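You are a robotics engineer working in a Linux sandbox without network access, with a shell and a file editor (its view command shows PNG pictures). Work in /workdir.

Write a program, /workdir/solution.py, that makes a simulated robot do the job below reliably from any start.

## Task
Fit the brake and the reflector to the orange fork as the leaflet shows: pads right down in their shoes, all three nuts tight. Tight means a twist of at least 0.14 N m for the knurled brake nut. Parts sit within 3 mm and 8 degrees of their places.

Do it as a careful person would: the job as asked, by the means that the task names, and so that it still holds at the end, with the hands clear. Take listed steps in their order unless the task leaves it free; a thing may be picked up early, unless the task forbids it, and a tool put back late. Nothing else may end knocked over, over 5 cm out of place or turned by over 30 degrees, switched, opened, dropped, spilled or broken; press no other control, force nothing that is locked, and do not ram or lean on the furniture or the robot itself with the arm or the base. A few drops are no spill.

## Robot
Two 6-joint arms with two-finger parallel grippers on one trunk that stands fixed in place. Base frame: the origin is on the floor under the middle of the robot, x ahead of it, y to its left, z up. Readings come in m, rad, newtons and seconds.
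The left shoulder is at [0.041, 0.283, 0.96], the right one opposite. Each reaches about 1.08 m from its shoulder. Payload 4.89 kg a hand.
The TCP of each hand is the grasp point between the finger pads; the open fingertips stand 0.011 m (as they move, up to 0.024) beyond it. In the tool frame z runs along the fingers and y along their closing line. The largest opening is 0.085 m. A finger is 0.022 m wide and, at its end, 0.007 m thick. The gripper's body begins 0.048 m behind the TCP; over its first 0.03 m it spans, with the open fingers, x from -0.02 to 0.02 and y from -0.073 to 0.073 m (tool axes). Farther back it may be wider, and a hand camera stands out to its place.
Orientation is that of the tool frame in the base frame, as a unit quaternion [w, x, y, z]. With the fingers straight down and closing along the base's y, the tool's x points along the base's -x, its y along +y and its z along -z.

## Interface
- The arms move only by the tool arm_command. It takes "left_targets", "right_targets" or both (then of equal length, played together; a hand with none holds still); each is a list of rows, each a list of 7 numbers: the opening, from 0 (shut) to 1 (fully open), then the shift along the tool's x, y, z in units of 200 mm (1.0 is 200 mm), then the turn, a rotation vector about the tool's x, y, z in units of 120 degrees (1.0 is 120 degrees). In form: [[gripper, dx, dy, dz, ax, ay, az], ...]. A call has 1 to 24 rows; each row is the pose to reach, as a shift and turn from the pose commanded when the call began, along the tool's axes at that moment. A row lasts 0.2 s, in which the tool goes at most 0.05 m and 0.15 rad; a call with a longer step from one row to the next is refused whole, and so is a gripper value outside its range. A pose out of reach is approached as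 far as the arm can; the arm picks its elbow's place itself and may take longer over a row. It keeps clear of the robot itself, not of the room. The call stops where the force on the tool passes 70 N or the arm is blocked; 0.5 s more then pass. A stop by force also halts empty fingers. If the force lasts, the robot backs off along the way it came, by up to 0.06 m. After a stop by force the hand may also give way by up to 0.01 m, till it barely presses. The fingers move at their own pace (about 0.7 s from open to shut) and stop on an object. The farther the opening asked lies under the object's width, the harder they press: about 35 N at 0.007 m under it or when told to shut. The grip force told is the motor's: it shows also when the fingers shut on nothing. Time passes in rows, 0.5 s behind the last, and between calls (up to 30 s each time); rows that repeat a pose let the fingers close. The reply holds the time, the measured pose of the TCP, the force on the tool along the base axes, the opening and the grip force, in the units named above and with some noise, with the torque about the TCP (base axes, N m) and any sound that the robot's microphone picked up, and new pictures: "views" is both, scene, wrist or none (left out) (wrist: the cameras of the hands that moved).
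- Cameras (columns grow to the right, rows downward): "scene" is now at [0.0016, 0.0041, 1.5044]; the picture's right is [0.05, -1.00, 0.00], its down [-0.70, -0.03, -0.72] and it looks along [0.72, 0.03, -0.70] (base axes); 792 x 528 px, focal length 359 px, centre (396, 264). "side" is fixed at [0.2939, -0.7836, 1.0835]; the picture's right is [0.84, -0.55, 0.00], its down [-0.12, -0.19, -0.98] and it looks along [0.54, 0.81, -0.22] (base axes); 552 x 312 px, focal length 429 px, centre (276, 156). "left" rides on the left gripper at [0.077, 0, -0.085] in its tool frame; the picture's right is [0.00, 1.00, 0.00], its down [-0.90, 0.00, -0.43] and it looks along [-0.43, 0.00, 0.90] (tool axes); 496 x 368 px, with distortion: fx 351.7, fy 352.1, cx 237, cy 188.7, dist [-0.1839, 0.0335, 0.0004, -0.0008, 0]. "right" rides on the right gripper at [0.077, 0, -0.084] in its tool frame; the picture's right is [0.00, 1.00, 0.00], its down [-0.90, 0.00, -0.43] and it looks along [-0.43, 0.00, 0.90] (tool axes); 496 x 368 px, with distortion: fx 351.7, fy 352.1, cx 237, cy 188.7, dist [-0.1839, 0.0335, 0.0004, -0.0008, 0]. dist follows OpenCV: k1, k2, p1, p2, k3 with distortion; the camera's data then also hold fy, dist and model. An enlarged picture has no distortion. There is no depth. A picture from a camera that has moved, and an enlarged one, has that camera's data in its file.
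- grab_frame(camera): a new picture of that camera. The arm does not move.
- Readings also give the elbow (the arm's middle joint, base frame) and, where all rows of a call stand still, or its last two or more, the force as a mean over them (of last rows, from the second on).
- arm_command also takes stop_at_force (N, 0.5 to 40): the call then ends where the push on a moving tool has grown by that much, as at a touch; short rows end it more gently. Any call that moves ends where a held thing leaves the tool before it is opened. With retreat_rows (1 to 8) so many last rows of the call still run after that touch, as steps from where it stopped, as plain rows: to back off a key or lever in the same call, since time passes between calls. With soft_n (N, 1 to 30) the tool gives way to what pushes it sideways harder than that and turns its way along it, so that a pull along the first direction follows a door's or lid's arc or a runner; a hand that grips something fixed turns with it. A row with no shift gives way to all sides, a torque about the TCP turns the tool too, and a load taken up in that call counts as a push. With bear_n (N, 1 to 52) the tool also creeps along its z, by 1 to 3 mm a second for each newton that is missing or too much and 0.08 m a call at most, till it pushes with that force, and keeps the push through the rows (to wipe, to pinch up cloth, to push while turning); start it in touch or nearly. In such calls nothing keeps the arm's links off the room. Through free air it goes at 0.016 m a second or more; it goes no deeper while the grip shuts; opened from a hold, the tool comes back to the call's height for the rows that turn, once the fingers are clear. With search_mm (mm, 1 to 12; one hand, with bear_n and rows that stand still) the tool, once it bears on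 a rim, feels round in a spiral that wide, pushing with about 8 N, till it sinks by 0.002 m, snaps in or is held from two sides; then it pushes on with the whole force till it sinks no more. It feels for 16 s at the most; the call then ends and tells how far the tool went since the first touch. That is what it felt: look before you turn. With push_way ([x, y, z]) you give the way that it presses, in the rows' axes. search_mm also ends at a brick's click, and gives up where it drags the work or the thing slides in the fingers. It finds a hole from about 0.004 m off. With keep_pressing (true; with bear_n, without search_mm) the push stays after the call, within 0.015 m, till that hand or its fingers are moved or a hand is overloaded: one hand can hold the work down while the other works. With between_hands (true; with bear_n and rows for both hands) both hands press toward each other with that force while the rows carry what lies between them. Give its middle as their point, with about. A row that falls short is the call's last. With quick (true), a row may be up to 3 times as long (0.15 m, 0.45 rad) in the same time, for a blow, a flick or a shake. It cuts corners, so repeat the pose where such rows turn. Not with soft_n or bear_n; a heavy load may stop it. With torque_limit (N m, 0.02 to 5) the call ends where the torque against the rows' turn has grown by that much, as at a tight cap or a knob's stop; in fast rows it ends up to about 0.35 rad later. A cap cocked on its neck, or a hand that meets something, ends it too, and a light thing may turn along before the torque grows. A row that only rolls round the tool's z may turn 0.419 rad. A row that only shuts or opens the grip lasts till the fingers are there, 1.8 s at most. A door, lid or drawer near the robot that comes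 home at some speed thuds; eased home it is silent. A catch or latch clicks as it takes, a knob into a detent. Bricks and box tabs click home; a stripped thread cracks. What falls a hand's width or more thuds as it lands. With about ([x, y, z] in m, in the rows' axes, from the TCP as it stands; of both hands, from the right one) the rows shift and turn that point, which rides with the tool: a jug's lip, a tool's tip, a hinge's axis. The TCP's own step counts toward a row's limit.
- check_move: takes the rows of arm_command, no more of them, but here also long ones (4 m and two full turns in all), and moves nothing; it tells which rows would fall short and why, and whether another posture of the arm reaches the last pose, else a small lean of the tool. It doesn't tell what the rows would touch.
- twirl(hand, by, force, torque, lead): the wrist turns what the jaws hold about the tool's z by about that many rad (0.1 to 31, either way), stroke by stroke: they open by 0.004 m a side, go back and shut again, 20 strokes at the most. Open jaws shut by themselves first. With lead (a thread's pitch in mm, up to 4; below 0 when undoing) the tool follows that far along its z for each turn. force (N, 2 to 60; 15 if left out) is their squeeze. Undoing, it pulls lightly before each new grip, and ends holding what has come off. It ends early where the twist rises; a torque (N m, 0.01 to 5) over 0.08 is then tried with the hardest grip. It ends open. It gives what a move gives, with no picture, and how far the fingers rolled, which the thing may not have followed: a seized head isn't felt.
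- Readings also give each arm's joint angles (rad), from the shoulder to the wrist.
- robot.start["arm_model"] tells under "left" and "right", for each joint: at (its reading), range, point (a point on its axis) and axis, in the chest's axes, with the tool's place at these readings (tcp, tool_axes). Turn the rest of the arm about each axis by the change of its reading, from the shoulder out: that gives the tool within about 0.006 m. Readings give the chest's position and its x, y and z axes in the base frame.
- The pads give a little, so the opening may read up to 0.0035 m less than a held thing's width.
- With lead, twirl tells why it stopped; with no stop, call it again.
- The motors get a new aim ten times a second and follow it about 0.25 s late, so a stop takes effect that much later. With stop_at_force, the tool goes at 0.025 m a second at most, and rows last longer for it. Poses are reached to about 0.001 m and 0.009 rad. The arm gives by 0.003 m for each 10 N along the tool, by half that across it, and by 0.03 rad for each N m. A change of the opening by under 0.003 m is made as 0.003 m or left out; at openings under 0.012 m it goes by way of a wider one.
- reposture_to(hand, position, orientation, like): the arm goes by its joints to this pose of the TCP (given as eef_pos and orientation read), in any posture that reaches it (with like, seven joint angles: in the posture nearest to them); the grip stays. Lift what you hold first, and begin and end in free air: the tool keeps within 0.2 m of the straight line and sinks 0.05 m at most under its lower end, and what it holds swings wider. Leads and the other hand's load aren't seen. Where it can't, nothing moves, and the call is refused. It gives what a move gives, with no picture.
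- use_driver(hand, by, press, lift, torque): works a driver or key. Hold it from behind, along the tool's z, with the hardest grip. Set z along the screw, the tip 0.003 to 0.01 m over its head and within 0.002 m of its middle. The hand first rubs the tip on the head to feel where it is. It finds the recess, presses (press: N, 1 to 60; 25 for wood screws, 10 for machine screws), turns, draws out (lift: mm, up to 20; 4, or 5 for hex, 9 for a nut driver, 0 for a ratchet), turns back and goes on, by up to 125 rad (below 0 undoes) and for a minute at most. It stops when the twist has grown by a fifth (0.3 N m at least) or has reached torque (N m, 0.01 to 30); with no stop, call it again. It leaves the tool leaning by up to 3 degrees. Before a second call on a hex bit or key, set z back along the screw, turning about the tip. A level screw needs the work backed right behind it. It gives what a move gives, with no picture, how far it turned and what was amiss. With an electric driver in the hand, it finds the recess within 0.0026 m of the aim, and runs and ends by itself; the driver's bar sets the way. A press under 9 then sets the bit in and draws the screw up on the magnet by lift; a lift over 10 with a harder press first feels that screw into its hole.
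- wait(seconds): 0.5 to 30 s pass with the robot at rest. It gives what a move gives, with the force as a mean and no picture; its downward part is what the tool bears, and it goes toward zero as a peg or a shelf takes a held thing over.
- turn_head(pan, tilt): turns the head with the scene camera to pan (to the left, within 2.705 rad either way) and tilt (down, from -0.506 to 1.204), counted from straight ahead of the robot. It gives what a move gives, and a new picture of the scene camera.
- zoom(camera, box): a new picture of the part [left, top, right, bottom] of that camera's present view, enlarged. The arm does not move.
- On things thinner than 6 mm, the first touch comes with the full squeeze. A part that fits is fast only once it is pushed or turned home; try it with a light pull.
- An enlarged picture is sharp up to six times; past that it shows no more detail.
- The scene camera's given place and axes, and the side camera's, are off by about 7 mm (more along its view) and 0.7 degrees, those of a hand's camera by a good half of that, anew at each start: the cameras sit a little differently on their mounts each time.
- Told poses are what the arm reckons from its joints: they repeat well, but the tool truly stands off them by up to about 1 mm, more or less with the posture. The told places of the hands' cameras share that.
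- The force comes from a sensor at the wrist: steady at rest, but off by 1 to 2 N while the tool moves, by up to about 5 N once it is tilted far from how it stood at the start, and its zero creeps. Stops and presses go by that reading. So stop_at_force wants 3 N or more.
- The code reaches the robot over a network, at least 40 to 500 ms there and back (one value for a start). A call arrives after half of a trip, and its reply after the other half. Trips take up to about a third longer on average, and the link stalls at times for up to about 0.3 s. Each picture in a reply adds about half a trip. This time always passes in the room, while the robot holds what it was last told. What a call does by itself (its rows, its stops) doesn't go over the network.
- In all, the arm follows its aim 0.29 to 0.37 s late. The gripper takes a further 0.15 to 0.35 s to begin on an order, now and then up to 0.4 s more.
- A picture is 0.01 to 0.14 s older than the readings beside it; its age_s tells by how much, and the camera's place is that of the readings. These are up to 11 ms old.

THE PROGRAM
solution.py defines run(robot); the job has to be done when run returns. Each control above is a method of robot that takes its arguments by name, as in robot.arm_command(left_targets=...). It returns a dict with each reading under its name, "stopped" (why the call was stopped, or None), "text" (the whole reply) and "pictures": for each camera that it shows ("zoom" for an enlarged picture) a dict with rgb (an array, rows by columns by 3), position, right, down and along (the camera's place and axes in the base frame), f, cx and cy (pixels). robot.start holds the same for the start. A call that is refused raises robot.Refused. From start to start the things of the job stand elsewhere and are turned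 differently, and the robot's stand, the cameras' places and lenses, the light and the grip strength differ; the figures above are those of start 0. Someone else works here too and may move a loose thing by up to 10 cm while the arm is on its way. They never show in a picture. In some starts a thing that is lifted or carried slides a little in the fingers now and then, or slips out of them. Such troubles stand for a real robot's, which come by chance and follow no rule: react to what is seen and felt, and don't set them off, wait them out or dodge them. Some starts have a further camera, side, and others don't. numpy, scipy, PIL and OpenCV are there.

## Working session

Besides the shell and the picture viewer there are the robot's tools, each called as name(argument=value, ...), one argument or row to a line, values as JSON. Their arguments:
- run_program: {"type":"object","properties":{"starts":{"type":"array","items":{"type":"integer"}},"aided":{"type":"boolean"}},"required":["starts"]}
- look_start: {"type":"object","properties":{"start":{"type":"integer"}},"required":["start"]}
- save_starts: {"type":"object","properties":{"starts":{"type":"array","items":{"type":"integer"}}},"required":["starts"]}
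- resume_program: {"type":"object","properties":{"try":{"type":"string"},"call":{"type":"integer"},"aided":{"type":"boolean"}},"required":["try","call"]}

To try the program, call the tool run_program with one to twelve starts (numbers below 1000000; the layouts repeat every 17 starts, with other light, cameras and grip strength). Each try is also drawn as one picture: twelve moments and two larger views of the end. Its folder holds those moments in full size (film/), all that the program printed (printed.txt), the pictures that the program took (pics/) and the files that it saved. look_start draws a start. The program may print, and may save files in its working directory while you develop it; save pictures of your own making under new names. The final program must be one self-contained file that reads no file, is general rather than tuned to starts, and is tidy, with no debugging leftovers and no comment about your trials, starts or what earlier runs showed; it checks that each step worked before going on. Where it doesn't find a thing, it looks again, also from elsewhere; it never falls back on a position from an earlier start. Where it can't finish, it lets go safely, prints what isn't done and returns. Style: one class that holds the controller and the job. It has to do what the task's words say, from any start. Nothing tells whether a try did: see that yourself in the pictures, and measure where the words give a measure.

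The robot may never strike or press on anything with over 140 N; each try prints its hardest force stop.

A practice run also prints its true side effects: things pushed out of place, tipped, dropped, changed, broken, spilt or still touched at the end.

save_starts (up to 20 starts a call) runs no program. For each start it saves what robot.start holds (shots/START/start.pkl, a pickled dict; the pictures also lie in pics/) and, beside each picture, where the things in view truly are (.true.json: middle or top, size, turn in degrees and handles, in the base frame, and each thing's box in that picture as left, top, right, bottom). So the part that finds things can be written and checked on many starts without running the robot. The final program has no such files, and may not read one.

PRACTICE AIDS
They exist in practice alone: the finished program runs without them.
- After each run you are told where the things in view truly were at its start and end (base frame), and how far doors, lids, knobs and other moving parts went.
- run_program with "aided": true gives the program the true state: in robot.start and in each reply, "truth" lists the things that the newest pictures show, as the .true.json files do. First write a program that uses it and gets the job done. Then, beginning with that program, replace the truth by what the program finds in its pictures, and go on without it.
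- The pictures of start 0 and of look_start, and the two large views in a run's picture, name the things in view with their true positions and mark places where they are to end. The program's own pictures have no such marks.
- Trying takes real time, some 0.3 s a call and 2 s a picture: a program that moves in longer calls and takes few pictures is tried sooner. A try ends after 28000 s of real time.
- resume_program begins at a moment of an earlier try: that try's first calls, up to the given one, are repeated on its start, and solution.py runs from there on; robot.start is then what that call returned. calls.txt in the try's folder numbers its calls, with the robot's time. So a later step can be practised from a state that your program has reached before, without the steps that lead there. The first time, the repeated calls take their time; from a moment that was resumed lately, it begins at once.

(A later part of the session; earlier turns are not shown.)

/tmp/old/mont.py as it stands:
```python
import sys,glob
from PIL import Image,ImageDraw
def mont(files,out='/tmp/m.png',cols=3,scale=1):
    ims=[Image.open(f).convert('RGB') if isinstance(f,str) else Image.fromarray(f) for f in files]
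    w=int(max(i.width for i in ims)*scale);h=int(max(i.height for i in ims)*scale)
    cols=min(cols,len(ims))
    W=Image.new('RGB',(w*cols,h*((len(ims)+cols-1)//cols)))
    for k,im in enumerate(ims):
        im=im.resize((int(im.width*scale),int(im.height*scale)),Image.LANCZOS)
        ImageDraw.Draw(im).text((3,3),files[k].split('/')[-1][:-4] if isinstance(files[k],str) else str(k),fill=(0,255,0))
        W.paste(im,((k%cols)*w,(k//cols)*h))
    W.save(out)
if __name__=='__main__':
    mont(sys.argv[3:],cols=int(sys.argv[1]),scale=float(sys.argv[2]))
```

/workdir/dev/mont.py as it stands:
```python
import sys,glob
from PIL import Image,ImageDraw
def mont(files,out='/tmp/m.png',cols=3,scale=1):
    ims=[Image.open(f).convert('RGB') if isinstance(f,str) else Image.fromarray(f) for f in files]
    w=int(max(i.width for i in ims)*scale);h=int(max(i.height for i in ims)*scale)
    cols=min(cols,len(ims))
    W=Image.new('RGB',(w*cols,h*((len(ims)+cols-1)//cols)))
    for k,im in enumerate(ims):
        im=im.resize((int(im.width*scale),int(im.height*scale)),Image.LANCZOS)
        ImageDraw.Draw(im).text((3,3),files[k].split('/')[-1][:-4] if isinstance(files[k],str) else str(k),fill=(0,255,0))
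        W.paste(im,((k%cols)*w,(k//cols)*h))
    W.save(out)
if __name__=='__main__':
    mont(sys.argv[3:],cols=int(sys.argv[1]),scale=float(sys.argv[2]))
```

```bash
cd /workdir; cat src/e_job.py
```

```text
    # ---- finding the kit

    def lay_out(self):
        """The fixtures of the kit's board, and its parts with the holders in which to seek them first."""
        self.board, self.fork = Record(name="board", pose=np.eye(4)), make_thing("fork", STUDS, np.eye(4))
        rests = [make_thing("rest", rest(), shift(x, -135)) for x in (-345, 235)]
        pockets = [make_thing("pocket", pocket(), shift(x, -175)) for x in (-165, -120)]
        pegs = [make_thing("peg", peg(), shift(*place)) for place in
                ((-65, -185), (-17, -185), (-65, -130), (-17, -130), (50, -160), (100, -160), (150, -160))]
        posts = [make_seat(thing, shift(z=42), 8) for thing in rests]
        slots = [make_seat(thing, turn(z=angle), 14, 2) for thing in pockets for angle in (0, np.pi)]
        pins = [make_seat(thing, shift(z=12), 7) for thing in pegs]

        def rolled(*angles):
            return [turn(x=angle * DEG) for angle in angles]

        def rings(name, radius, height, colour, levels, stands):
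            rolls = height > 5
            sites = ([(shift(z=z), 2 * radius, (z - levels[0]) / 100) for z in levels]
                     + [(shift(radius - 3, 0, height / 2) @ ALONG_Z, height, MAKESHIFT_COST)] * rolls)
            return [make_part(name, ring(radius, height), colour, pose_on(stand), sites, stands, is_round=True,
                              flip=shift(z=height) @ turn(x=np.pi), lying=rolled(0, 90)[:1 + rolls])
                    for stand in stands]

        self.arms = [make_part(name, brake_arm(side), "grey", None,
                               [(shift(30, 20.2 * side, z), 18, abs(z - 4) / 200) for z in (6, -4, 12, -14, -26)]
                               + [(shift(z=9) @ turn(z=(90 + off) * DEG), 23, abs(off) / 300)
                                  for off in (0, -15, 15, -30, 30, -40, 40)]
                               + [(shift(z=8) @ ALONG_Z, 16, MAKESHIFT_COST),
                                  (shift(55, side, 11.5) @ turn(z=(90 + 6 * side) * DEG), 12, MAKESHIFT_COST)],
                               posts, [(-4, 0, 16), (4, 0, 16), (70, 0, 16)],
                               lying=rolled(55 * side, 90, -90, 180), propped=rolled(0, 28 * side))
                     for name, side in (("clamp arm", -1), ("cradle arm", 1))]
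        self.pads = [make_part("pad", pad(), "red", thing.pose,
                               [(shift(z=z) @ ALONG_Y, 7.9, 0) for z in (54, 57)]
                               + [(shift(0, -3.5, z), 12, 0.3 if z > 50 else MAKESHIFT_COST) for z in (54, 57, 42, 30)]
                               + [(shift(z=30) @ ALONG_Z, 60, MAKESHIFT_COST)]
                               + [(shift(0, -2.4, z), 11.5, MAKESHIFT_COST + 1) for z in (50, 35)],
                               slots, sight=22 * DEG, flip=shift(z=60) @ turn(y=np.pi), propped=rolled(0),
                               lying=[turn(x=90 * DEG) @ turn(z=angle * DEG) for angle in (0, 106, 180)],
                               cants=[shift(y=-3) @ turn(z=angle * DEG) @ shift(y=3) for angle in (-16, 16)])
                     for thing in pockets]
        self.washers = rings("washer", 9, 2, "brass", (1,), pins[:2])
        self.sleeves = rings("sleeve", 7, 12, "grey", (9,), pins[2:4])
        self.nuts = rings("nut", 9, 10, "grey", (6, 8, 10), pins[4:])
        arch = [shift(29.9 + 51.7 * np.cos(angle), 50 * np.sin(angle)) @ turn(z=angle)
                for angle in np.arange(-105, 106, 15) * DEG]
        self.booster = make_part("booster", booster(), "red", shift(-385, 0, 12),
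                                 [(site @ shift(z=z), 18.5, z / 20) for z in (3, 5) for site in arch],
                                 marks=[(x, y, 5) for x in (-5, 3) for y in (-42, 42)], flip=shift(z=5) @ turn(x=np.pi))
        self.reflector = make_part("reflector", reflector(), "grey", shift(331, 0, 10),
                                   [(shift(x, 0, 5) @ ALONG_Y, 52, 0) for x in (42, 50)]
                                   + [(shift(46, y, z), 36, z / 20) for y in (-19, -15, 15, 19) for z in (4, 6)]
                                   + [(shift(x, 0, 1.5) @ ALONG_Y, 18, MAKESHIFT_COST) for x in (0, 12)],
                                   marks=[(0, 0, 3), (19, 0, 3)], lying=rolled(0, 90, -90, 180))
        rails = ([box(x - 3, x + 3, -58, 58, 0, 12) for x in (-363, -323)]
                 + [box(x - 3, x + 3, -26, 26, 0, 10) for x in (345, 381)])
        self.fixtures = [self.fork, make_thing("jig", JIG + rails, np.eye(4)), *rests, *pockets, *pegs]
        self.parts = [*self.arms, *self.pads, *self.washers, *self.sleeves, self.booster, *self.nuts, self.reflector]
        for part in self.parts:
            part.grasps, part.widths, part.looseness = self.grasps(part)

    def spot_jig(self, views, guesses):
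        """The kit's rough pose from the orange fork over its blue plate, or None."""
        plate = np.array([(x, y, 6.0) for x in range(-180, 220, 22) for y in (-60, 0, 60)])
        legs = filling(make_shape(LEGS), 90)
        poses, scores = hunt(blob_scorer(views, [("orange", legs), ("blue", plate)], 20), guesses, legs, LEVEL, 20, 2)
        return poses[0] if scores[0] > 0.08 else None

    def survey(self):
        for hand in HANDS:
            self.hand = hand
            self.park()
        guesses = twist([(x, y, BENCH_HEIGHT, 0, 0, angle * DEG) for x in range(550, 1200, 25)
                         for y in range(-450, 451, 30) for angle in range(0, 360, 12)])
        for pan in (0, 0.4, -0.4):
            self.reply = self.robot.turn_head(pan=pan, tilt=0.7)
            self.kit = self.spot_jig([make_view(self.reply["pictures"]["scene"])], guesses)
            if self.kit is not None:
                break
        else:
            raise RuntimeError("the fork is not in sight")
        for hand, arm, x in zip(HANDS, self.arms[::-1], (-320, 270)):
            self.use(hand)
            views = self.calibrate(np.array([x, -150, 15]))
            self.find_kit()
            arm.last_seen = shift(x, -150)
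            arm.pose = next((pose for _, pose in self.spot(arm, views, np.array([x, -150]), 170)), None)

    def calibrate(self, point):
        """Learn how the camera of the hand in use sits on its mount; gives the views used."""
        views = [view for aside in ((-70, -25, 0), (0, 45, 20), (70, -25, 0))
                 for view in self.inspect(point + aside, 140, 1)]
        for distance, half in ((210, 80), (250, 100)):
            views += self.inspect(point, half, 5, distance)
            result = calibrate(views)
            if result is not None:
                self.mount[self.hand] = result[0]
                for view in views:
                    view.camera = view.told @ result[0]
                return views
        raise RuntimeError(f"the {self.hand} camera shows too little to measure by")

    def find_kit(self):
        """Measure the kit's pose with the camera of the hand in use."""
        for distance in (220, 260, 300):
            views = self.inspect(np.array([40, 0, 60]), 0.5 * distance, 3, distance)
            guesses = self.kit @ twist([(x, y, 0, 0, 0, angle * DEG) for x in range(-120, 121, 15)
                                        for y in range(-120, 121, 15) for angle in range(-30, 31, 6)])
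            rough = self.spot_jig(views, guesses)
            if rough is not None:
                self.kit = fit(views, make_shape(STUDS + PLATE), rough, np.array([8, 4, 4, 0, 0, 0.02]),
                               screens=[(make_shape(LEGS, 50), rough)])[0]
                self.kit, score = fit(views, self.fork.shape, self.kit, np.array([1.5, 1.5, 1.5, 0, 0, 0.005]),
                                      screens=self.screens(self.fork))
                if score > 0.4:
                    return
        raise RuntimeError("the fork's studs can't be made out")

    # ---- finding the parts

    def spot(self, part, views, around, span, likely=()):
        """The scores and poses, best first, at which a part may show in these views within `span` of a point."""
        steps = np.linspace(-span, span, int(2 * span / np.clip(part.size / 2, 5, 14)) + 1)
        angles = range(0, 180, 30) if part.is_round else range(0, 360, 18)
        headings = twist([(0, 0, 0, 0, 0, angle * DEG) for angle in angles])
        places = twist([(around[0] + x, around[1] + y, 0, 0, 0, 0) for x in steps for y in steps])
        places[:, 2, 3] = ground(places[:, :3, 3])
        places = self.kit @ places[places[:, 2, 3] < 10]
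        if not views or not len(places):
            return []
        known = [(thing.shape, self.kit @ thing.pose) for thing in self.things(part, *self.fixtures[1:])]
        blobs, guesses = blob_scorer(views, [(part.colour, part.filling[:40])], 8, known), list(likely)

        def likeness(poses, blur):
            return blobs(poses, blur) + outline_scores(views, part.shape, poses, blur / 2)

        level = ((places[:, None] @ headings @ lie).reshape(-1, 4, 4) for lie in part.lying + part.propped)
        for poses in (*level, tumbled(part, views, places, known)):
            poses = ranked(blobs, poses, 5)[0][:1500]
            for jitter in (LEVEL, np.ones(6)):
                guesses += list(inv(self.kit) @ hunt(likeness, poses, part.filling, jitter, 3 + part.size / 12, 2)[0])
        guesses = list(likely) + list(inv(self.kit) @ ranked(likeness, self.kit @ guesses, 1.5)[0][:6])
        others = np.array([(other.pose @ other.middle)[:3, 3] for other in self.things(part, *self.fixtures)])
        measured, found = [self.measure_loose(part, views, guess) for guess in guesses], []
        for pose, score in sorted(measured, key=lambda pair: -pair[1]):
            middle = (pose @ part.middle)[:3, 3]
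            if score > 0.36 and norm(others - middle, axis=1).min() > 5.5:
                found.append((score, pose))
                others = np.vstack([others, middle])
        return found

    def face(self, point):
        """Change hands if the other one is much nearer to a point of the kit's frame."""
        point = carry(self.kit, point[None])[0]
        self.use(min(HANDS, key=lambda hand: norm(point - SHOULDERS[hand]) + 100 * (hand != self.hand)))

    def confirm(self, part, seat, pose, least):
        """Look closely whether a part lies at about this pose, and note it if it shows well and can be got at."""
        middle = (pose @ part.middle)[:3, 3]
        views = self.inspect(middle, part.size + 18, 4, 170)
        for score, pose in self.spot(part, views, middle, 12, [pose])[:1]:
            part.pose = shift(z=-min(heights(part, pose).min(), 0)) @ pose
            if score > least and (is_caught(part, seat) or self.route(part, seat) is not None):
                return True
        part.pose = None
        return False

    def search(self, part, seat):
        """Find a part: first where it was last seen, then all over the board and round it."""
        last = (part.last_seen @ part.middle)[:3, 3]
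        likely = [part.last_seen, pose_on(seat, seat.drop * seat.threaded)] + [pose_on(stand) for stand in part.stands]
        places = sorted((np.array([x, y, 10]) for x in range(-450, 451, 180) for y in (-190, -50, 90)),
                        key=lambda place: norm(place - last))
        for distance, least in ((250, 0.62 if part.is_round else 0.46), (210, 0.57 if part.is_round else 0.4)):
            for place in [np.r_[last[:2], min(last[2], 40)]] + places:
                self.face(place)
                near = [pose for pose in likely if norm((pose[:3, 3] - place)[:2]) < 100]
                found = self.spot(part, self.inspect(place, 130, 3, distance), place, 130, near)
                if any(self.confirm(part, seat, pose, least) for _, pose in found[:3]):
                    return
        raise LookupError(f"the {part.name} is nowhere to be seen and gripped")

    # ---- planning

    def strain(self, hand, tools, rise, sight=None):
        """What each tool pose costs in reach, lean and the slant of its sight; endless where it won't do."""
        spare = np.minimum(reach(hand, tools), reach(hand, shift(z=rise) @ tools))
        lean = np.arccos(-tools[..., 2, 2].clip(-1, 1))
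        slant = np.arccos(-(tools[..., 2, :3] @ unit(PINCH - self.eye[hand][:3, 3])).clip(-1, 1))
        cost = 0.15 * lean + 0.03 * np.maximum(0, 25 - spare)
        if sight is None:
            cost += 0.4 * slant ** 2
        else:
            cost += 1.2 * (slant - sight) ** 2 + (slant < sight / 2)
        return np.where((spare > 2) & (lean < 66 * DEG) & (slant < 80 * DEG), cost, np.inf)

    def way_out(self, tool):
        """Poses 10 mm apart that lead back along the fingers, if these are down by the fork; else just the tool's."""
        x, y, z = carry(inv(self.kit) @ tool, PINCH[None])[0]
        return [tool @ shift(z=-back) for back in range(0, 51 if abs(x) < 270 and abs(y) < 85 and z < 30 else 1, 10)]

    def way_off(self, tool):
        """The way out from a part, and five more steps as near straight up as the open fingers allow."""
        way, up = self.way_out(tool), unit(UP - tool[:3, 1] * tool[2, 1])
        return way + [shift(*rise * up) @ way[-1] for rise in range(10, 51, 10)]

    def grasps(self, part):
        """The tool's poses in a part's frame that grip it, their widths, and their costs in hold and view."""
        thickness = np.ptp(part.shape.points, axis=0).min()
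        holds = HOLDS + CORNER_HOLDS * int(thickness < 9) + TIP_HOLDS * int(3 < thickness < 9)
        swings = np.array([turn(z=flip) @ turn(y=roll * DEG) for flip in (-np.pi / 2, np.pi / 2)
                           for roll in np.arange(0, 360, 7.5) if abs(roll - 180) < 113 or len(part.flips) == 1])
        looseness = np.tile([cost for _, _, cost in holds], len(swings))
        eye, results = self.eye["left"], []
        for site, width, cost in part.sites:
            tips = np.array([shift(across, 0, depth - finger_tip(width)) for across, depth, _ in holds])
            tools = (site @ swings[:, None] @ tips).reshape(-1, 4, 4)
            marks = carry(inv(tools), part.marks).reshape(-1, 3)
            rays = carry(inv(eye), marks)
            out_of_view = (abs(rays[:, :2]) > rays[:, 2:] * [0.75, 0.56]).any(1)
            unseen = (out_of_view | hidden(fingers(width).solids, marks, eye[:3, 3])).reshape(len(tools), -1).mean(1)
            overhang = abs((inv(site) @ part.middle)[1, 3])
            results.append((tools, np.full(len(tools), width), cost + looseness + 0.008 * overhang + 2 * unseen ** 2))
        return [np.concatenate(column) for column in zip(*results)]

    def make_ends(self, part, pose, variants, price, others):
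        """For each hand, what each grasp of a part costs at one end of a move, with a `price` for the tool's poses.

        The part is gripped as if turned by one of the variants, which leave it looking the same.
        """
        tools, both, ends = pose @ variants @ part.grasps[:, None], np.vstack([others, carry(pose, part.cloud)]), {}
        for hand in HANDS:
            costs = price(hand, tools)
< truncated lines 236-457 >
...f.use(plan.hand)
        middle = (part.pose @ part.middle)[:3, 3]
        views = self.inspect(middle, part.size + 14, 2, 170)
        tool = self.kit @ part.pose @ plan.turned @ plan.grasp
        self.opening[self.hand] = 70
        self.travel(self.way_off(tool)[-1], land=False)
        views.append(self.look(carry(self.kit, middle[None])[0], part.size + 10))
        pose, score = self.measure_part(part, views, part.pose, 2, 1, 0.01 if part.is_round else 0.05)
        if score < 0.38:
            self.lose(part, self.kit @ part.pose)
        part.pose = self.measure_part(part, views[-1:], pose, 0.6, 0.1, 0.002)[0] @ plan.turned

    def take(self, part, plan, seat):
        """Grip a part; a flat one on the board is taken with the fingertips down on the wood."""
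        part.misses.append(part.pose @ plan.turned @ plan.grasp)
        self.come_to(part, plan)
        tool = self.kit @ part.pose @ plan.grasp
        way = self.way_off(tool)[-4::-1]
        self.set_opening(plan.width + 6)
        self.settle(way[0], inv(plan.grasp), 0, 0.7)
        way, idle = self.lines(way @ inv(way[0]) @ self.aim[self.hand], 2.6), self.force()
        if self.follow(way, stop_at_force=5) and norm((self.tool(self.hand) - way[-1])[:3, 3]) > 2:
            raise RuntimeError(f"the fingers met something beside the {part.name}")
        if heights(part, part.pose).max() < 7:
            self.bear_down(idle, 3)
        self.set_opening(0)
        self.load, self.width, self.origin = part, plan.width, make_seat(self.board, part.pose, 0)
        self.grip = twist(untwist(inv(self.tool(self.hand)) @ tool) * [1, 0, 1, 0, 1, 0]) @ inv(plan.grasp)
        for stand in (seat, *part.stands):
            if is_caught(part, stand):
                as_found = stand.pose @ turn(z=offset(part, stand)[5])
                self.origin = make_seat(stand.base, as_found, stand.depth, stand.drop)

    def lift(self):
        """Take the held part off its stand, or draw it out from under the fork, where it is not to go back."""
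        way = inv(self.kit) @ self.way_out(self.aim[self.hand])
        if len(way) > 1:
            self.origin.pose = shift(*(way[-1] - way[0])[:2, 3]) @ self.origin.pose
            self.follow(self.lines(self.kit @ way, 5.1))
        else:
            self.slide(self.origin, self.origin.depth + 15, 5)

    def line_up(self, seat, spin, aside):
        """Bring the held part right over a seat, by what the camera shows of both."""
        part, point = self.load, self.place_of(seat, seat.depth - 8)[:3, 3]
        above = self.place_of(seat, seat.depth + 12) @ spin @ inv(self.grip)
        views = self.look_twice(above, point, 30 + part.size / 2)
        self.measure_load()
        self.measure_base(seat.base, views, point)
        home = pose_on(seat, seat.drop) @ spin @ inv(self.grip)
        if seat is not self.origin and self.clearance(self.hand, home, self.width, self.obstacles()) < -3:
            raise RuntimeError(f"the {part.name} has slid too far in the fingers")
        hover = shift(*aside) @ self.place_of(seat, seat.depth + 5) @ spin @ inv(self.grip)
        self.travel(shift(z=6) @ hover)
        self.settle(hover, self.grip, part.size / 2, 0.35 + part.size / 500)

    def slide(self, seat, height, step, **options):
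        """Move the held part along its way to a seat, to this height over it."""
        way = (self.kit @ seat.base.pose)[:3, 2] * (height - self.height_over(seat))
        return self.move(shift(*way) @ self.aim[self.hand], step, **options)

    def bear_down(self, idle, force):
        """Press down in short steps, giving way to the side; says whether the part slid on."""
        caught = self.tool(self.hand)[2, 3]
        for _ in range(14):
            push = self.force() - idle
            if push[2] > force:
                break
            if push[2] < 2 and self.tool(self.hand)[2, 3] < caught - 2.5:
                return True
            step = np.clip(0.15 * (force - push[2]), 0.6, 1.4)
            self.move(shift(*(0.12 * push[:2]).clip(-0.6, 0.6), -step) @ self.aim[self.hand])
        return False

    def insert(self, seat, push):
        """Lower the held part onto a seat; says whether it has gone so far that it may be let go."""
        idle = self.force()
        for _ in range(6):
            if not self.slide(seat, seat.drop if seat.drop and not seat.threaded else -5, 0.8, stop_at_force=4):
                break
            if self.height_over(seat) < seat.drop + 1.5 and not push:
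                break
            if not self.bear_down(idle, max(push, 7)):
                break
        if seat.threaded:
            return self.catch_thread(seat, idle)
        return -4 < self.height_over(seat) < max(seat.drop + 3, seat.depth / 2)

    def catch_thread(self, seat, idle):
        """Turn the nut that rests on its stud; says whether it then holds against a light pull."""
        self.follow(swung(self.place_of(seat), self.aim[self.hand], 0, -FIRST_TURN))
        for _ in range(7):
            self.move(shift(z=1.5) @ self.aim[self.hand])
            if (self.force() - idle)[2] < -3.5:
                return True
        return False

    def place(self, seat, spin):
        """Bring the held part onto a seat, feeling round a little at need; says whether it got there."""
        for count, aside in enumerate(((0, 0), (0, 0), (0.9, 0), (-0.9, 0), (0, 0.9), (0, -0.9))):
            if count:
                self.slide(seat, seat.depth + 10, 5)
            self.line_up(seat, spin, aside)
            if self.insert(seat, seat.push):
                return True
        return False

    def swing(self, turning, end, opening, **options):
        """Set the opening, then swing the hand round a nut's axis to this angle from mid stroke."""
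        tool, aim = turning.axis @ turning.grasp, self.aim[self.hand]
        start = untwist(inv(turning.axis) @ aim @ inv(turning.grasp))[5]
        poses = [aim] * int(opening != self.opening[self.hand]) + list(swung(turning.axis, tool, start, end)[1:])
        return self.play([(pose, opening) for pose in poses], **options)

    def stroke(self, turning, opening, limit):
        """Swing back open, then clockwise at this opening; says whether the twist against that reached the limit."""
        self.swing(turning, turning.swing, NUT_WIDTH + 6)
        self.take_bearings(0.7)
        return self.swing(turning, -turning.swing, opening, torque_limit=limit)

    def run_down(self, turning, turns):
        """Turn a nut clockwise, stroke by stroke; a side pull from it shows where its axis truly is."""
        self.swing(turning, -turning.swing, NUT_WIDTH + 6)
        idle = self.force()
        for _ in range(max(2, round(turns * np.pi / turning.swing))):
            self.stroke(turning, 0, 0.45)
            turning.axis = shift(*(0.04 * (self.force() - idle)[:2]).clip(-0.3, 0.3)) @ turning.axis

    def twist_held(self, turning):
        """The most twist that the nut takes as the fingers turn on it, less the sensor's own reading."""
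        angles, twists = np.linspace(20, -20, 13) * DEG, []
        for opening in (NUT_WIDTH + 6, 0):
            self.swing(turning, angles[0], NUT_WIDTH + 6)
            for angle in angles:
                self.swing(turning, angle, opening)
                lever = (self.tool(self.hand) - turning.axis)[:3, 3] / 1000
                twists.append(self.reply[f"{self.hand}_torque"][2] + np.cross(lever, self.force())[2])
        idle, gripping = np.reshape(twists, (2, -1))
        return np.convolve(gripping - np.polyval(np.polyfit(angles, idle, 1), angles), np.ones(3) / 3, "valid").max()

    def stalls(self, turning):
        """Whether a brisk stroke, which bites harder than a slow one, meets the full twist on top of an idle one's."""
        return any(not self.stroke(turning, NUT_WIDTH + 6, idle) and self.stroke(turning, 0, TIGHT + idle)
                   for idle in (0.02, 0.025, 0.03, 0.04, 0.06))

    def reach_nut(self, nut, seat):
        """Bring the open fingers round a nut on its stud; gives the plan for turning it."""
        plan = self.plan_strokes(nut, seat)
        self.use(plan.hand)
        self.measure_nut(nut)
        plan.axis = self.kit @ shift(*nut.pose[:2, 3], pose_on(seat)[2, 3])
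        self.opening[self.hand] = NUT_WIDTH + 8
        self.travel(shift(z=20) @ plan.axis @ plan.grasp)
        if self.move(plan.axis @ plan.grasp, 2.5, stop_at_force=5):
            raise RuntimeError("the fingers met something beside the nut")
        return plan

    def screw(self, nut, seat):
        """Run a nut down its thread and tighten it with the hardest grip; says whether it is down and fast.

        Even where the fingers slip on it, each round takes the nut a little farther.
        """
        turning = self.reach_nut(nut, seat)
        for turns in (offset(nut, seat)[2] / PITCH + 0.7, 1.2, 0.8, 0.4, 0.4):
            if nut.twist < SURELY_TIGHT:
                self.run_down(turning, turns)
                nut.twist = max(nut.twist, self.twist_held(turning))
        if SEATED < nut.twist < TIGHT and self.stalls(turning):
            nut.twist = TIGHT
        self.draw_off(NUT_WIDTH)
        nut.pose = pose_on(seat, 1)
        self.measure_nut(nut)
        return nut.twist > SEATED and offset(nut, seat)[2] < 2.5

    def draw_off(self, width):
        """Open the fingers from a thing of this width and take them away."""
        self.set_opening(width + 6)
        self.follow(self.way_off(self.aim[self.hand])[1:-1])

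    def let_go(self, seat):
        """Open the fingers from the held part, and see how it has come to lie on this seat."""
        part, self.load = self.load, None
        part.pose = inv(self.kit) @ self.tool(self.hand) @ self.grip
        if seat is not self.origin:
            part.misses.clear()
        self.draw_off(self.width)
        self.check_seat(part, seat)

    def carry_on(self, part, seat):
        """Carry a part to its seat, or to where it can be gripped better for that."""
        plan, part.nudges = self.route(part, seat), 0
        if plan is None:
            self.lose(part, self.kit @ part.pose, "can't be gripped where it lies")
        self.take(part, plan, seat)
        self.lift()
        if not self.place(plan.seat, plan.spin):
            raise RuntimeError(f"the {part.name} won't go into its place")
        self.let_go(plan.seat)

    def nudge(self, part, seat):
        """Grip a part that is on its way down to its seat, turn it true and press it home."""
        part.nudges += 1
        plan = self.plan(part, self.pickings(part, part.pose), self.placings(part, seat))
        if plan is not None:
            self.take(part, plan, seat)
            askew = 0 if part.is_round else offset(part, seat)[5]
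            self.follow(swung(self.place_of(seat), self.aim[self.hand], 0, -askew, 0.02))
            self.insert(seat, seat.push * (1 + part.nudges))
            self.let_go(seat)

    def recover(self):
        """After a mishap, back off, measure the kit anew, and put back what is still held."""
        self.take_bearings(0)
        if self.load is None:
            self.draw_off(min(self.gap(self.hand), 79))
        else:
            self.move(shift(z=50) @ self.aim[self.hand], 5, stop_at_force=15)
        self.find_kit()
        if self.load is not None:
            self.place(self.origin, np.eye(4))
            self.let_go(self.origin)

    def advance(self, part, seat):
        """Take the next step in fitting a part; says whether it is fitted."""
        if part.pose is None:
            self.search(part, seat)
        if is_on(part, seat):
            return not seat.threaded or self.screw(part, seat)
        if is_caught(part, seat) and part.nudges < 2 and not seat.threaded:
            self.nudge(part, seat)
        else:
            self.carry_on(part, seat)
        return False

    def put_on(self, part, seat):
        """Fit a part, going on after each mishap."""
        trouble, part.fitted, part.nudges = None, False, 0
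        for _ in range(24):
            try:
                if trouble is not None:
                    self.recover()
                trouble = None
                part.fitted = self.advance(part, seat)
                if part.fitted:
                    return
            except (RuntimeError, self.robot.Refused) as error:
                trouble = error
        raise RuntimeError(trouble or f"the {part.name} won't go right down")

    # ---- the job

    def steps(self):
        """The leaflet's parts in order, each with its seat. An arm is set true again once it has its pad."""
        def on_studs(parts, z, **more):
            return [(part, make_seat(self.fork, stud @ shift(z=z), 43 - z, **more))
                    for part, stud in zip(parts, (FAR, NEAR))]

        arms = on_studs(self.arms, 0, play=2.2, slew=1.5 * DEG)
        shoes = shift(30, -23.4, -33) @ turn(z=np.pi), shift(30, 23.4, -33)
        pads = [(part, make_seat(arm, shoe, 49, push=10, play=2.2))
                for part, arm, shoe in zip(self.pads, self.arms, shoes)]
        return [*arms, pads[0], arms[0], pads[1], arms[1],
                *on_studs(self.washers, 16, drop=9, play=4), *on_studs(self.sleeves, 18, drop=2),
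                (self.booster, make_seat(self.fork, shift(z=96), 13)),
                *on_studs(self.nuts, 35, drop=5, play=9, threaded=True),
                (self.reflector, make_seat(self.fork, CROWN, 13, play=2.5, slew=5 * DEG)),
                (self.nuts[2], make_seat(self.fork, CROWN @ shift(z=3), 10, drop=5, play=9, threaded=True))]

    def lay_down(self):
        """Lower what is still held till it touches, and open the fingers."""
        if self.load is not None:
            self.move(shift(z=-400) @ self.aim[self.hand], 4, stop_at_force=4)
            self.load = None
            self.draw_off(self.width)

    def give_up(self, why):
        """Let go safely, take the hands away and say what isn't done."""
        for action in [self.recover] * (self.load is not None) + [self.lay_down, self.park]:
            with contextlib.suppress(RuntimeError, self.robot.Refused):
                action()
        print(f"Stopped: {why}. Not fitted:", ", ".join(part.name for part in self.parts if not part.fitted))

    def work(self):
        """Do the leaflet's steps in order, then take the hands away."""
        steps = self.steps()
        try:
            self.survey()
            for done, (part, seat) in enumerate(steps, 1):
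                self.put_on(part, seat)
                if not any(later.base is part for _, later in steps[done:]):
                    part.pose = pose_on(seat)
            self.park()
        except Exception as trouble:
            self.give_up(trouble)
        for nut in self.nuts:
            if nut.fitted and nut.twist < TIGHT:
                print(f"A nut may not be tight: the fingers slipped on it at {nut.twist:.3f} N m.")


def run(robot):
    BrakeFitter(robot).work()
```

```bash
cd /workdir; ls runs | tail -30; for d in runs/*044*; do stat -c '%y %n' $d; done | head -20; nproc; cat dev/b1.py; cat dev/sub.py
```

```text
043_start545
043_start546
043_start547
043_start548
043_start549
043_start550
043_start551
043_start552
043_start553
043_start554
043_start555
044_start556
044_start557
044_start558
044_start559
044_start560
044_start561
044_start565
044_start572
044_start589
044_start606
044_start623
044_start640
045_start524
045_start554
045_start558
045_start561
046_start555
046_start572
046_start623
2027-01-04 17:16:13.758710464 +0000 runs/044_start556
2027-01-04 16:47:57.946629394 +0000 runs/044_start557
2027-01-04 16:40:04.846606777 +0000 runs/044_start558
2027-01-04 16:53:18.426644715 +0000 runs/044_start559
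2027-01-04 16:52:19.098641879 +0000 runs/044_start560
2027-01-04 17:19:30.338719862 +0000 runs/044_start561
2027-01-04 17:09:40.598691669 +0000 runs/044_start565
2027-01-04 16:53:45.558646012 +0000 runs/044_start572
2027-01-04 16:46:06.750624078 +0000 runs/044_start589
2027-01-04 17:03:45.274674682 +0000 runs/044_start606
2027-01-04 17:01:15.738667533 +0000 runs/044_start623
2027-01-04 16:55:27.694650895 +0000 runs/044_start640
2
from off import *
import job
def corner(g,w):
    t=finger_tip(w);return carry(g,np.array([[x,0,t] for x in(-11,11)]))[:,2].min()
def test(run,n,step,zs):
    log=open(f'/workdir/runs/{run}_start{n}/log.txt').read()
    c=int(re.search(r'(\d+) t=\d+ route booster',log)[1]);j=load(run,n,c);b=j.booster
    arch=[shift(29.9+51.7*np.cos(a),50*np.sin(a))@turn(z=a) for a in np.arange(-105,106,step)*DEG]
    b.sites=[(s@shift(z=z),18.5,c) for z,c in zs for s in arch];b.grasps,b.widths,b.looseness=j.grasps(b)
    seat=[s for p,s in j.steps() if p is b][0];out=[]
    for k in range(3):
        t=time.time();r=j.route(b,seat);T=j.kit@pose_on(r.seat)@r.spin@r.grasp
        out.append(f'{r.cost:.2f} {r.hand} {r.seat.base.name} g{np.round(carry(r.grasp,PINCH[None])[0])} low {corner(r.grasp,18.5):.1f} lean {np.degrees(np.arccos(-T[2,2])):.0f} sp {reach(r.hand,T):.0f} {time.time()-t:.0f}s')
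        b.misses.append(b.pose@r.turned@r.grasp)
    print(n,step,zs,' | '.join(out),flush=True)
for n in (521,538,536,514,48,519,525):
    for step,zs in ((15,((3,.15),(5,.25))),(15,((3,.15),(4.7,.235)))):
        test('040',n,step,zs)
def sub(f,a,b):
    f='/workdir/src/'+{'a':'a_geom','b':'b_kit','c':'c_vision','d':'d_control','e':'e_job'}[f]+'.py'
    s=open(f).read();assert s.count(a)==1,(f,a,s.count(a));open(f,'w').write(s.replace(a,b))
```

```bash
cd /workdir; sed -n 236,458p src/e_job.py
```

```text
            ends[hand] = Record(pose=pose, variants=variants, costs=costs, least=costs.min(1), chosen={},
                                others=others, both=both)
        return ends

    def pickings(self, part, pose):
        """The ends at which a part is taken up.

        A grip like one that failed there costs more, and so do steep fingers on a thin part, since they ride over it.
        """
        def price(hand, tools):
            is_steep = -tools[..., 2, 2] > np.cos(34 * DEG)
            costs = self.strain(hand, self.kit @ tools, 40) + 3 * is_steep * (heights(part, pose).max() < 4)
            for miss in part.misses:
                likeness = (tools[..., :3, 1] @ miss[:3, 1] * (tools[..., :3, 2] @ miss[:3, 2])) ** 8
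                costs += likeness / (1 + (norm((tools - miss)[..., :3, 3], axis=-1) / 25) ** 2)
            return costs

        flips = [flip for flip in part.flips if (pose @ flip)[2, 2] > -0.7] or part.flips
        return self.make_ends(part, pose, np.vstack([flip @ part.spins for flip in flips]), price, self.obstacles(part))

    def placings(self, part, seat):
        """The ends at which a part is set on a seat; a nut needs room for its first turn too."""
        def price(hand, tools):
            costs = self.strain(hand, self.kit @ tools, seat.depth + 7, None if seat.base is self.board else part.sight)
            return np.max([np.roll(costs, count, 1) for count in range(round(first_turn / SPIN) + 1)], 0)

        pose, first_turn, others = pose_on(seat, seat.drop), FIRST_TURN * seat.threaded, self.obstacles(part)
        if seat.threaded:
            others = carry(swung(pose, np.eye(4), 0, first_turn, 0.3), others).reshape(-1, 3)
        return self.make_ends(part, pose, part.spins, price, others)

    def rooms(self, part, hand, end, tool, width):
        """The clearances that a grip needs at one end of a move.

        The open fingers must clear the other things and the part itself, the shut ones only the former.
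        A part that is drawn out from under the fork must clear them too.
        """
        yield self.clearance(hand, tool, width + 6, end.both)
        yield self.clearance(hand, tool, width, end.others)
        way = inv(self.kit) @ self.way_off(self.kit @ tool)
        for pose in way[1::2]:
            yield self.clearance(hand, pose, width + 6, end.both)
        for pose in way[2:] if len(self.way_out(self.kit @ tool)) > 1 else ():
            yield self.part_clearance(part, pose @ inv(tool) @ end.pose, end.others) + 2

    def refine(self, part, hand, end, number):
        """Choose the variant for a grasp at one end, with its clearance counted into the cost."""
        costs = end.costs[number]
        order, end.least[number], end.chosen[number] = np.argsort(costs), np.inf, None
        for index in (*order[:6], *order[6::3]):
            if costs[index] >= end.least[number]:
                break
            tool = end.pose @ end.variants[index] @ part.grasps[number]
            for room in itertools.accumulate(self.rooms(part, hand, end, tool, part.widths[number]), min):
                if room <= 0.8:
                    break
            cost = costs[index] + 0.4 * max(0, 2.7 - room)
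            if room > 0.8 and cost < end.least[number]:
                end.least[number], end.chosen[number] = cost, end.variants[index]

    def plan(self, part, pickings, placings, limit=np.inf):
        """The cheapest hand and grasp that suit both ends of a move, or None if none costs less than the limit."""
        best = None
        for hand in sorted(HANDS, key=lambda hand: hand != self.hand):
            first, last = pickings[hand], placings[hand]
            while True:
                totals = part.looseness + first.least + last.least + 0.2 * (hand != self.hand)
                number = totals.argmin()
                if totals[number] >= limit:
                    break
                rough = [end for end in (first, last) if number not in end.chosen]
                if rough:
                    self.refine(part, hand, rough[0], number)
                else:
                    limit = totals[number]
                    best = Record(cost=limit, hand=hand, width=part.widths[number], grasp=part.grasps[number],
                                  turned=first.chosen[number], spin=last.chosen[number])
        return best

    def plan_strokes(self, nut, seat):
        """The hand, its grasp at mid stroke and its swing each way that turn a nut on its stud."""
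        axis, cloud, best = pose_on(seat), self.obstacles(nut), Record(merit=-np.inf)
        spins = np.array([turn(z=angle) for angle in np.arange(0, 360, 5) * DEG])
        for hand, lean in itertools.product(HANDS, np.arange(-60, 61, 6) * DEG):
            side = np.copysign(11, lean)
            lowest_corner = shift(side * (abs(lean) / (45 * DEG) - 1), 0, 2.5)
            grasps = spins @ lowest_corner @ leaning(lean, 0) @ shift(side, 0, -finger_tip(NUT_WIDTH))
            free = np.array([reach(hand, self.kit @ tool) > 6 and reach(hand, shift(z=20) @ self.kit @ tool) > 2
                             and self.clearance(hand, tool, NUT_WIDTH + 6, cloud) > 1.8 for tool in axis @ grasps])
            for count in range(1, 9):
                free = free & np.roll(free, 1) & np.roll(free, -1)
                merit = count - 2 * abs(lean) - 2 * (hand != self.hand) - (lean < 0)
                if free.any() and merit > best.merit:
                    roomy = np.argmax(np.where(free, reach(hand, self.kit @ axis @ grasps), -1))
                    best = Record(merit=merit, hand=hand, grasp=grasps[roomy], swing=5 * count * DEG)
        if best.merit == -np.inf:
            raise RuntimeError("no hand can turn the nut")
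        return best

    def bare_spots(self, part):
        """Seats on the open board for a part, one for each way that it can lie and point."""
        cloud = self.obstacles(part)
        places = np.array(list(itertools.product(range(-300, 301, 15), range(-200, -109, 15))))
        openness = cdist(places, cloud[::5, :2]).min(1)
        places = places[np.argsort(0.1 * norm(places - (part.pose @ part.middle)[:2, 3], axis=1) - openness)[:40]]
        for lie in part.lying:
            for heading in range(0, 360, 360 if part.is_round and lie[2, 2] > 0.5 else 45):
                poses = (shift(*place) @ turn(z=heading * DEG) @ lie for place in places)
                free = (pose for pose in poses if self.part_clearance(part, pose, cloud) > 14)
                yield from (make_seat(self.board, pose, 0) for pose in itertools.islice(free, 1))

    def route(self, part, seat):
        """The first move on a part's cheapest way to its seat, which may lead over stands and spots for new grips."""
        stands = [stand for stand in part.stands
                  if not any(is_caught(other, stand) for other in self.things(part, *self.fixtures))]
        goal, *stops = (Record(seat=stop, pose=pose_on(stop), cost=np.inf, placings=None, first=None)
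                        for stop in (seat, *stands, *self.bare_spots(part)))
        here = Record(pose=part.pose, cost=0.0, first=None)
        while here is not None and here.cost < goal.cost:
            stops, pickings = [stop for stop in stops if stop is not here], self.pickings(part, here.pose)
            for stop in (goal, *stops):
                spent = here.cost + REGRIP_COST * (stop is not goal)
                limit = min(stop.cost, goal.cost - 0.5 * (stop is not goal)) - spent
                if limit > 0.1:
                    stop.placings = stop.placings or self.placings(part, stop.seat)
                    plan = self.plan(part, pickings, stop.placings, limit)
                    if plan is not None:
                        stop.cost, stop.first = spent + plan.cost, here.first or Record(seat=stop.seat, **vars(plan))
            here = min(stops, key=lambda stop: stop.cost, default=None)
        return goal.first

    # ---- measuring

    def lose(self, part, pose, why="is not where it should be"):
        """Note that a part has to be sought anew, beginning at this pose."""
        part.last_seen, part.pose = inv(self.kit) @ pose, None
        if part is self.load:
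            self.load = None
        raise RuntimeError(f"the {part.name} {why}")

    def measure_part(self, part, views, guess, place, height, tilt):
        """The pose in the kit's frame of a part near a guess, and how well it shows there: 0 if sunk in the board."""
        guess, slack = self.kit @ guess, np.array([place, place, height, tilt, tilt, 0.03 * place])
        pose, score = fit(views, part.shape, guess, slack, shift(*(guess @ part.middle)[:3, 3]), self.screens(part))
        pose = inv(self.kit) @ pose
        return pose, score * (heights(part, pose).min() > -4)

    def measure_loose(self, part, views, guess):
        """Like measure_part for a part at any tilt; it is taken to lie or stand squarely if it shows as well so."""
        guess = max((guess @ flip for flip in part.flips), key=lambda pose: pose[2, 2])
        pose, score = self.measure_part(part, views, guess, 2, 2, 0.06)
        square, rival = self.measure_part(part, views, squared(part, pose), 1, 1, 0)
        return (square, rival) if rival > score - 0.03 else (pose, score)

    def measure_load(self):
        """See how the part lies in the fingers. One view tells little along its line of sight, so that stays."""
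        part, tool, (across, _, along) = self.load, self.tool(self.hand), PINCH - self.eye[self.hand][:3, 3]
        guess, pinch = tool @ self.grip, tool @ shift(*PINCH) @ turn(y=np.arctan2(across, along))
        view, screens = self.look((guess @ part.middle)[:3, 3], part.size + 12), self.screens()
        slid = fit_blob(view, part.shape, part.colour, guess, np.array([2.5, 0.6, 0.5, 0.03, 0.17, 0.13]), pinch)
        kept, *rivals = (fit([view], part.shape, pose, np.array([0.8, 0.6, 0.3, 0.01, 0.02, 0.03]), pinch, screens)[0]
                         for pose in (guess, slid, *(guess @ cant for cant in part.cants)))
        gains = [edge_gain(view, part.shape, kept, rival, screens) for rival in rivals]
        self.grip = inv(tool) @ (rivals[np.argmax(gains)] if max(gains) > 0.05 else kept)

    def measure_base(self, base, views, point):
        """See where the fork, a stand or a fitted part is near a point; at need, views from elsewhere are added."""
        if base is self.board:
            return
        is_part = any(base is part for part in self.parts)
        guess, slack = self.kit @ base.pose, np.array([1.5, 1.5, 0.8, 0, 0, 0.04 if is_part else 0.001])
        pose, score = fit(views, base.shape, guess, slack, shift(*point), self.screens(base))
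        if score < 0.35:
            more = self.inspect(carry(inv(self.kit), point[None])[0], 60, 3, 190)
            pose, score = fit(more, base.shape, guess, slack, shift(*point), self.screens(base))
            views += more
        if score < 0.35:
            raise RuntimeError(f"the {base.name} can't be made out")
        if is_part:
            base.pose = inv(self.kit) @ pose
        else:
            self.kit = pose @ inv(base.pose)

    def measure_nut(self, nut):
        """See where a nut stands on its stud."""
        views = self.inspect(nut.pose[:3, 3], 35, 3, 170)
        self.measure_base(self.fork, views, (self.kit @ nut.pose)[:3, 3])
        pose, score = self.measure_part(nut, views, nut.pose, 1, 2, 0)
        if score < 0.42:
            self.lose(nut, self.kit @ nut.pose)
        nut.pose = pose

    def place_of(self, seat, height=0.0):
        return self.kit @ pose_on(seat, height)

    def height_over(self, seat):
        return (self.tool(self.hand) @ self.grip - self.place_of(seat))[2, 3]

    def check_seat(self, part, seat):
        """See how far down its way to a seat a part has come that was just let go."""
        point = (self.place_of(seat) @ part.middle)[:3, 3]
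        self.opening[self.hand] = 70
        views = self.look_twice(self.aim[self.hand], point, part.size + 22)
        part.pose = part.last_seen = pose_on(seat)
        try:
            self.measure_base(seat.base, views, point)
        finally:
            part.pose, least = None, 0.42
        for height in np.arange(0, seat.depth / 2 + 6, 4):
            pose, score = self.measure_part(part, views, pose_on(seat, height), 1, 2, 0.02)
            if score > least:
                part.pose, least = pose, score + 0.05
            if least > 0.65:
                break
        if part.pose is None:
            self.lose(part, self.place_of(seat))

    # ---- handling

    def come_to(self, part, plan):
        """Bring the open hand over a part, and see where it lies now."""
        self.use(plan.hand)
        middle = (part.pose @ part.middle)[:3, 3]
```

```bash
cd /workdir/dev; cat off.py | head -60; for f in ../runs/04[0-2]_start*/log.txt ../runs/03[89]_start*/log.txt; do if grep -q "route booster" $f; then d=$(dirname $f); n=${d##*start}; echo -n "$(basename $d):$((n%17)) "; fi; done
```

```text
# offline helpers
import sys,os,pickle,json,time; sys.path.insert(0,'/workdir/dev')
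import job; from job import *
from mont import mont
np.set_printoptions(precision=2,suppress=True,linewidth=170)
def old(run,hand):
    S=[p for p in pickle.load(open(f'/workdir/runs/{run}/shots.pkl','rb')) if p['hand']==hand and 'dist' not in p]
    x=np.load(f'/workdir/runs/{run}/cal_{hand}.npy')*[1000,1000,1000,1,1,1];out=[]
    for p in S:
        v=make_view(p,twist(x));v.tag=p['tag'];out.append(v)
    return out
def truth(start): return json.load(open(f'/workdir/shots/{start%17}/pics/000_scene.true.json'))['things']
def draw(view,items,up=1.5,crop=25,screens=()):
    im=cv2.resize((255*(view.rgb/255.)**.75).astype('u1'),None,fx=up,fy=up,interpolation=cv2.INTER_CUBIC);U=[np.zeros((0,2))]
    for n,(m,T) in enumerate(items):
        k=visible(view,m,T,screens);uv=(project(view,carry(T,m.points[k]))+.5)*up-.5;U.append(uv)
        for u,v in uv: cv2.circle(im,(int(u*16),int(v*16)),12,[(0,255,0),(0,255,255),(255,0,255)][n%3],-1,cv2.LINE_AA,4)
    U=np.vstack(U)
    if crop and len(U):
        a=np.maximum(U.min(0)-crop,0).astype(int);b=np.maximum(U.max(0)+crop,1).astype(int);im=im[a[1]:b[1],a[0]:b[0]]
    return im
def euler(T): return Rotation.from_matrix(T[:3,:3]).as_euler('ZYX',degrees=True)
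from PIL import Image
def pic(f,mount=np.eye(4)):
    d=json.load(open(f[:-4]+'.json'));d['rgb']=np.array(Image.open(f).convert('RGB'));return make_view(d,mount)
import glob,re
class R0:
    def __init__(s,n): s.start=pickle.load(open(f'/workdir/shots/{n%17}/start.pkl','rb'))
def states(run,n): return sorted(int(re.search(r'state(\d+)',f)[1]) for f in glob.glob(f'/workdir/runs/{run}_start{n}/state*.pkl'))
def load(run,n,c=None):
    j=BrakeFitter(R0(n));c=c or states(run,n)[0];d,parts,_,_=pickle.load(open(f'/workdir/runs/{run}_start{n}/state{c}.pkl','rb'));j.__dict__.update(d)
    for p,(p.pose,p.fitted,p.last_seen,held) in zip(j.parts,parts): pass
    return j
def zooms(run,n,c0,c1):
    return [f for f in sorted(glob.glob(f'/workdir/runs/{run}_start{n}/pics/*_zoom.png')) if c0<=int(os.path.basename(f).split('_')[0])<=c1]
def zooms_at(run,n,c0,c1):
    C=[int(l.split()[0]) for l in open(f'/workdir/runs/{run}_start{n}/calls.txt') if l.split()[-1]=='zoom']
    Z=sorted(glob.glob(f'/workdir/runs/{run}_start{n}/pics/*_zoom.png'),key=lambda f:int(os.path.basename(f).split('_')[0]))
    return [f for c,f in zip(C,Z) if c0<=c<=c1]
040_start48:14 040_start511:1 040_start514:4 040_start518:8 040_start519:9 040_start521:11 040_start523:13 040_start524:14 040_start525:15 040_start536:9 040_start538:11 040_start539:12 
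```

```bash
cd /workdir/dev; sed -e 's/^for n in (521.*/for n in map(int,sys.argv[1:]):/' -e 's/(4.7,.235)/(4.3,.215)/' -e 's/range(3)/range(2)/' b1.py > b3.py; (timeout 280 python3 b3.py 521 536 514 48 511 518 > /tmp/b3a.txt 2>&1 & timeout 280 python3 b3.py 538 519 525 523 524 539 > /tmp/b3b.txt 2>&1; wait); cat /tmp/b3a.txt /tmp/b3b.txt
```

```text
521 15 ((3, 0.15), (5, 0.25)) 3.64 left fork g[ 47. -47.  10.] low -2.0 lean 37 sp 28 1s | 3.96 left fork g[ 69. -33.  14.] low 1.9 lean 37 sp 46 1s
521 15 ((3, 0.15), (4.3, 0.215)) 3.86 left fork g[ 47. -47.   9.] low -2.7 lean 37 sp 28 1s | 4.17 left fork g[ 69. -33.  13.] low 1.2 lean 37 sp 46 1s
536 15 ((3, 0.15), (5, 0.25)) 1.98 left fork g[ 34. -50.  10.] low -2.0 lean 37 sp 50 0s | 2.98 left fork g[ 34. -50.  10.] low -2.0 lean 37 sp 50 1s
536 15 ((3, 0.15), (4.3, 0.215)) 2.05 left fork g[ 34. -50.   9.] low -2.7 lean 37 sp 51 0s | 3.05 left fork g[ 34. -50.   9.] low -2.7 lean 37 sp 51 1s
514 15 ((3, 0.15), (5, 0.25)) 1.78 left fork g[ 34. -50.  10.] low -2.0 lean 37 sp 76 1s | 2.78 left fork g[ 34. -50.  10.] low -2.0 lean 37 sp 76 1s
514 15 ((3, 0.15), (4.3, 0.215)) 1.85 left fork g[ 34. -50.   9.] low -2.7 lean 37 sp 77 1s | 2.85 left fork g[ 34. -50.   9.] low -2.7 lean 37 sp 77 1s
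48 15 ((3, 0.15), (5, 0.25)) 1.78 left fork g[ 34. -50.  10.] low -2.0 lean 37 sp 113 1s | 2.50 left fork g[ 12. -47.  13.] low 2.0 lean 30 sp 23 1s
48 15 ((3, 0.15), (4.3, 0.215)) 1.85 left fork g[ 34. -50.   9.] low -2.7 lean 37 sp 113 1s | 2.58 left fork g[ 43. -48.  -4.] low -11.0 lean 0 sp 42 1s
511 15 ((3, 0.15), (5, 0.25)) 1.78 left fork g[ 34. -50.  10.] low -2.0 lean 37 sp 113 1s | 2.48 left fork g[ 12. -47.  13.] low 2.0 lean 30 sp 24 1s
511 15 ((3, 0.15), (4.3, 0.215)) 1.85 left fork g[ 34. -50.   9.] low -2.7 lean 37 sp 113 1s | 2.58 left fork g[ 43. -48.  -4.] low -11.0 lean 0 sp 42 1s
518 15 ((3, 0.15), (5, 0.25)) 1.98 left fork g[ 34. -50.  10.] low -2.0 lean 37 sp 49 0s | 2.98 left fork g[ 34. -50.  10.] low -2.0 lean 37 sp 49 1s
518 15 ((3, 0.15), (4.3, 0.215)) 2.20 left fork g[ 34. -50.   9.] low -2.5 lean 30 sp 38 0s | 3.20 left fork g[ 34. -50.   9.] low -2.5 lean 30 sp 38 1s
538 15 ((3, 0.15), (5, 0.25)) 3.64 left fork g[ 47. -47.  10.] low -2.0 lean 37 sp 30 1s | 3.96 left fork g[ 69. -33.  14.] low 1.9 lean 37 sp 48 1s
538 15 ((3, 0.15), (4.3, 0.215)) 3.86 left fork g[ 47. -47.   9.] low -2.7 lean 37 sp 31 1s | 4.17 left fork g[ 69. -33.  13.] low 1.2 lean 37 sp 48 1s
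519 15 ((3, 0.15), (5, 0.25)) 1.98 left fork g[ 34. -50.  10.] low -2.0 lean 37 sp 49 0s | 2.98 left fork g[ 34. -50.  10.] low -2.0 lean 37 sp 49 1s
519 15 ((3, 0.15), (4.3, 0.215)) 2.05 left fork g[ 34. -50.   9.] low -2.7 lean 37 sp 49 0s | 3.05 left fork g[ 34. -50.   9.] low -2.7 lean 37 sp 49 1s
525 15 ((3, 0.15), (5, 0.25)) 1.78 left fork g[ 34. -50.  10.] low -2.0 lean 37 sp 76 1s | 2.78 left fork g[ 34. -50.  10.] low -2.0 lean 37 sp 76 1s
525 15 ((3, 0.15), (4.3, 0.215)) 1.85 left fork g[ 34. -50.   9.] low -2.7 lean 37 sp 76 1s | 2.85 left fork g[ 34. -50.   9.] low -2.7 lean 37 sp 76 1s
523 15 ((3, 0.15), (5, 0.25)) 1.78 left fork g[ 34. -50.  10.] low -2.0 lean 38 sp 113 1s | 2.47 left fork g[ 12. -47.  13.] low 2.0 lean 30 sp 24 1s
523 15 ((3, 0.15), (4.3, 0.215)) 1.85 left fork g[ 34. -50.   9.] low -2.7 lean 38 sp 113 1s | 2.58 left fork g[ 43. -48.  -4.] low -11.0 lean 0 sp 42 1s
524 15 ((3, 0.15), (5, 0.25)) 1.78 left fork g[ 34. -50.  10.] low -2.0 lean 37 sp 113 1s | 2.47 left fork g[ 12. -47.  13.] low 2.0 lean 30 sp 24 1s
524 15 ((3, 0.15), (4.3, 0.215)) 1.85 left fork g[ 34. -50.   9.] low -2.7 lean 37 sp 113 1s | 2.58 left fork g[ 43. -48.  -4.] low -11.0 lean 0 sp 43 1s
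539 15 ((3, 0.15), (5, 0.25)) 1.98 left fork g[ 34. -50.  10.] low -2.0 lean 37 sp 49 0s | 2.98 left fork g[ 34. -50.  10.] low -2.0 lean 37 sp 49 1s
539 15 ((3, 0.15), (4.3, 0.215)) 2.05 left fork g[ 34. -50.   9.] low -2.7 lean 37 sp 49 0s | 3.05 left fork g[ 34. -50.   9.] low -2.7 lean 37 sp 49 1s
```

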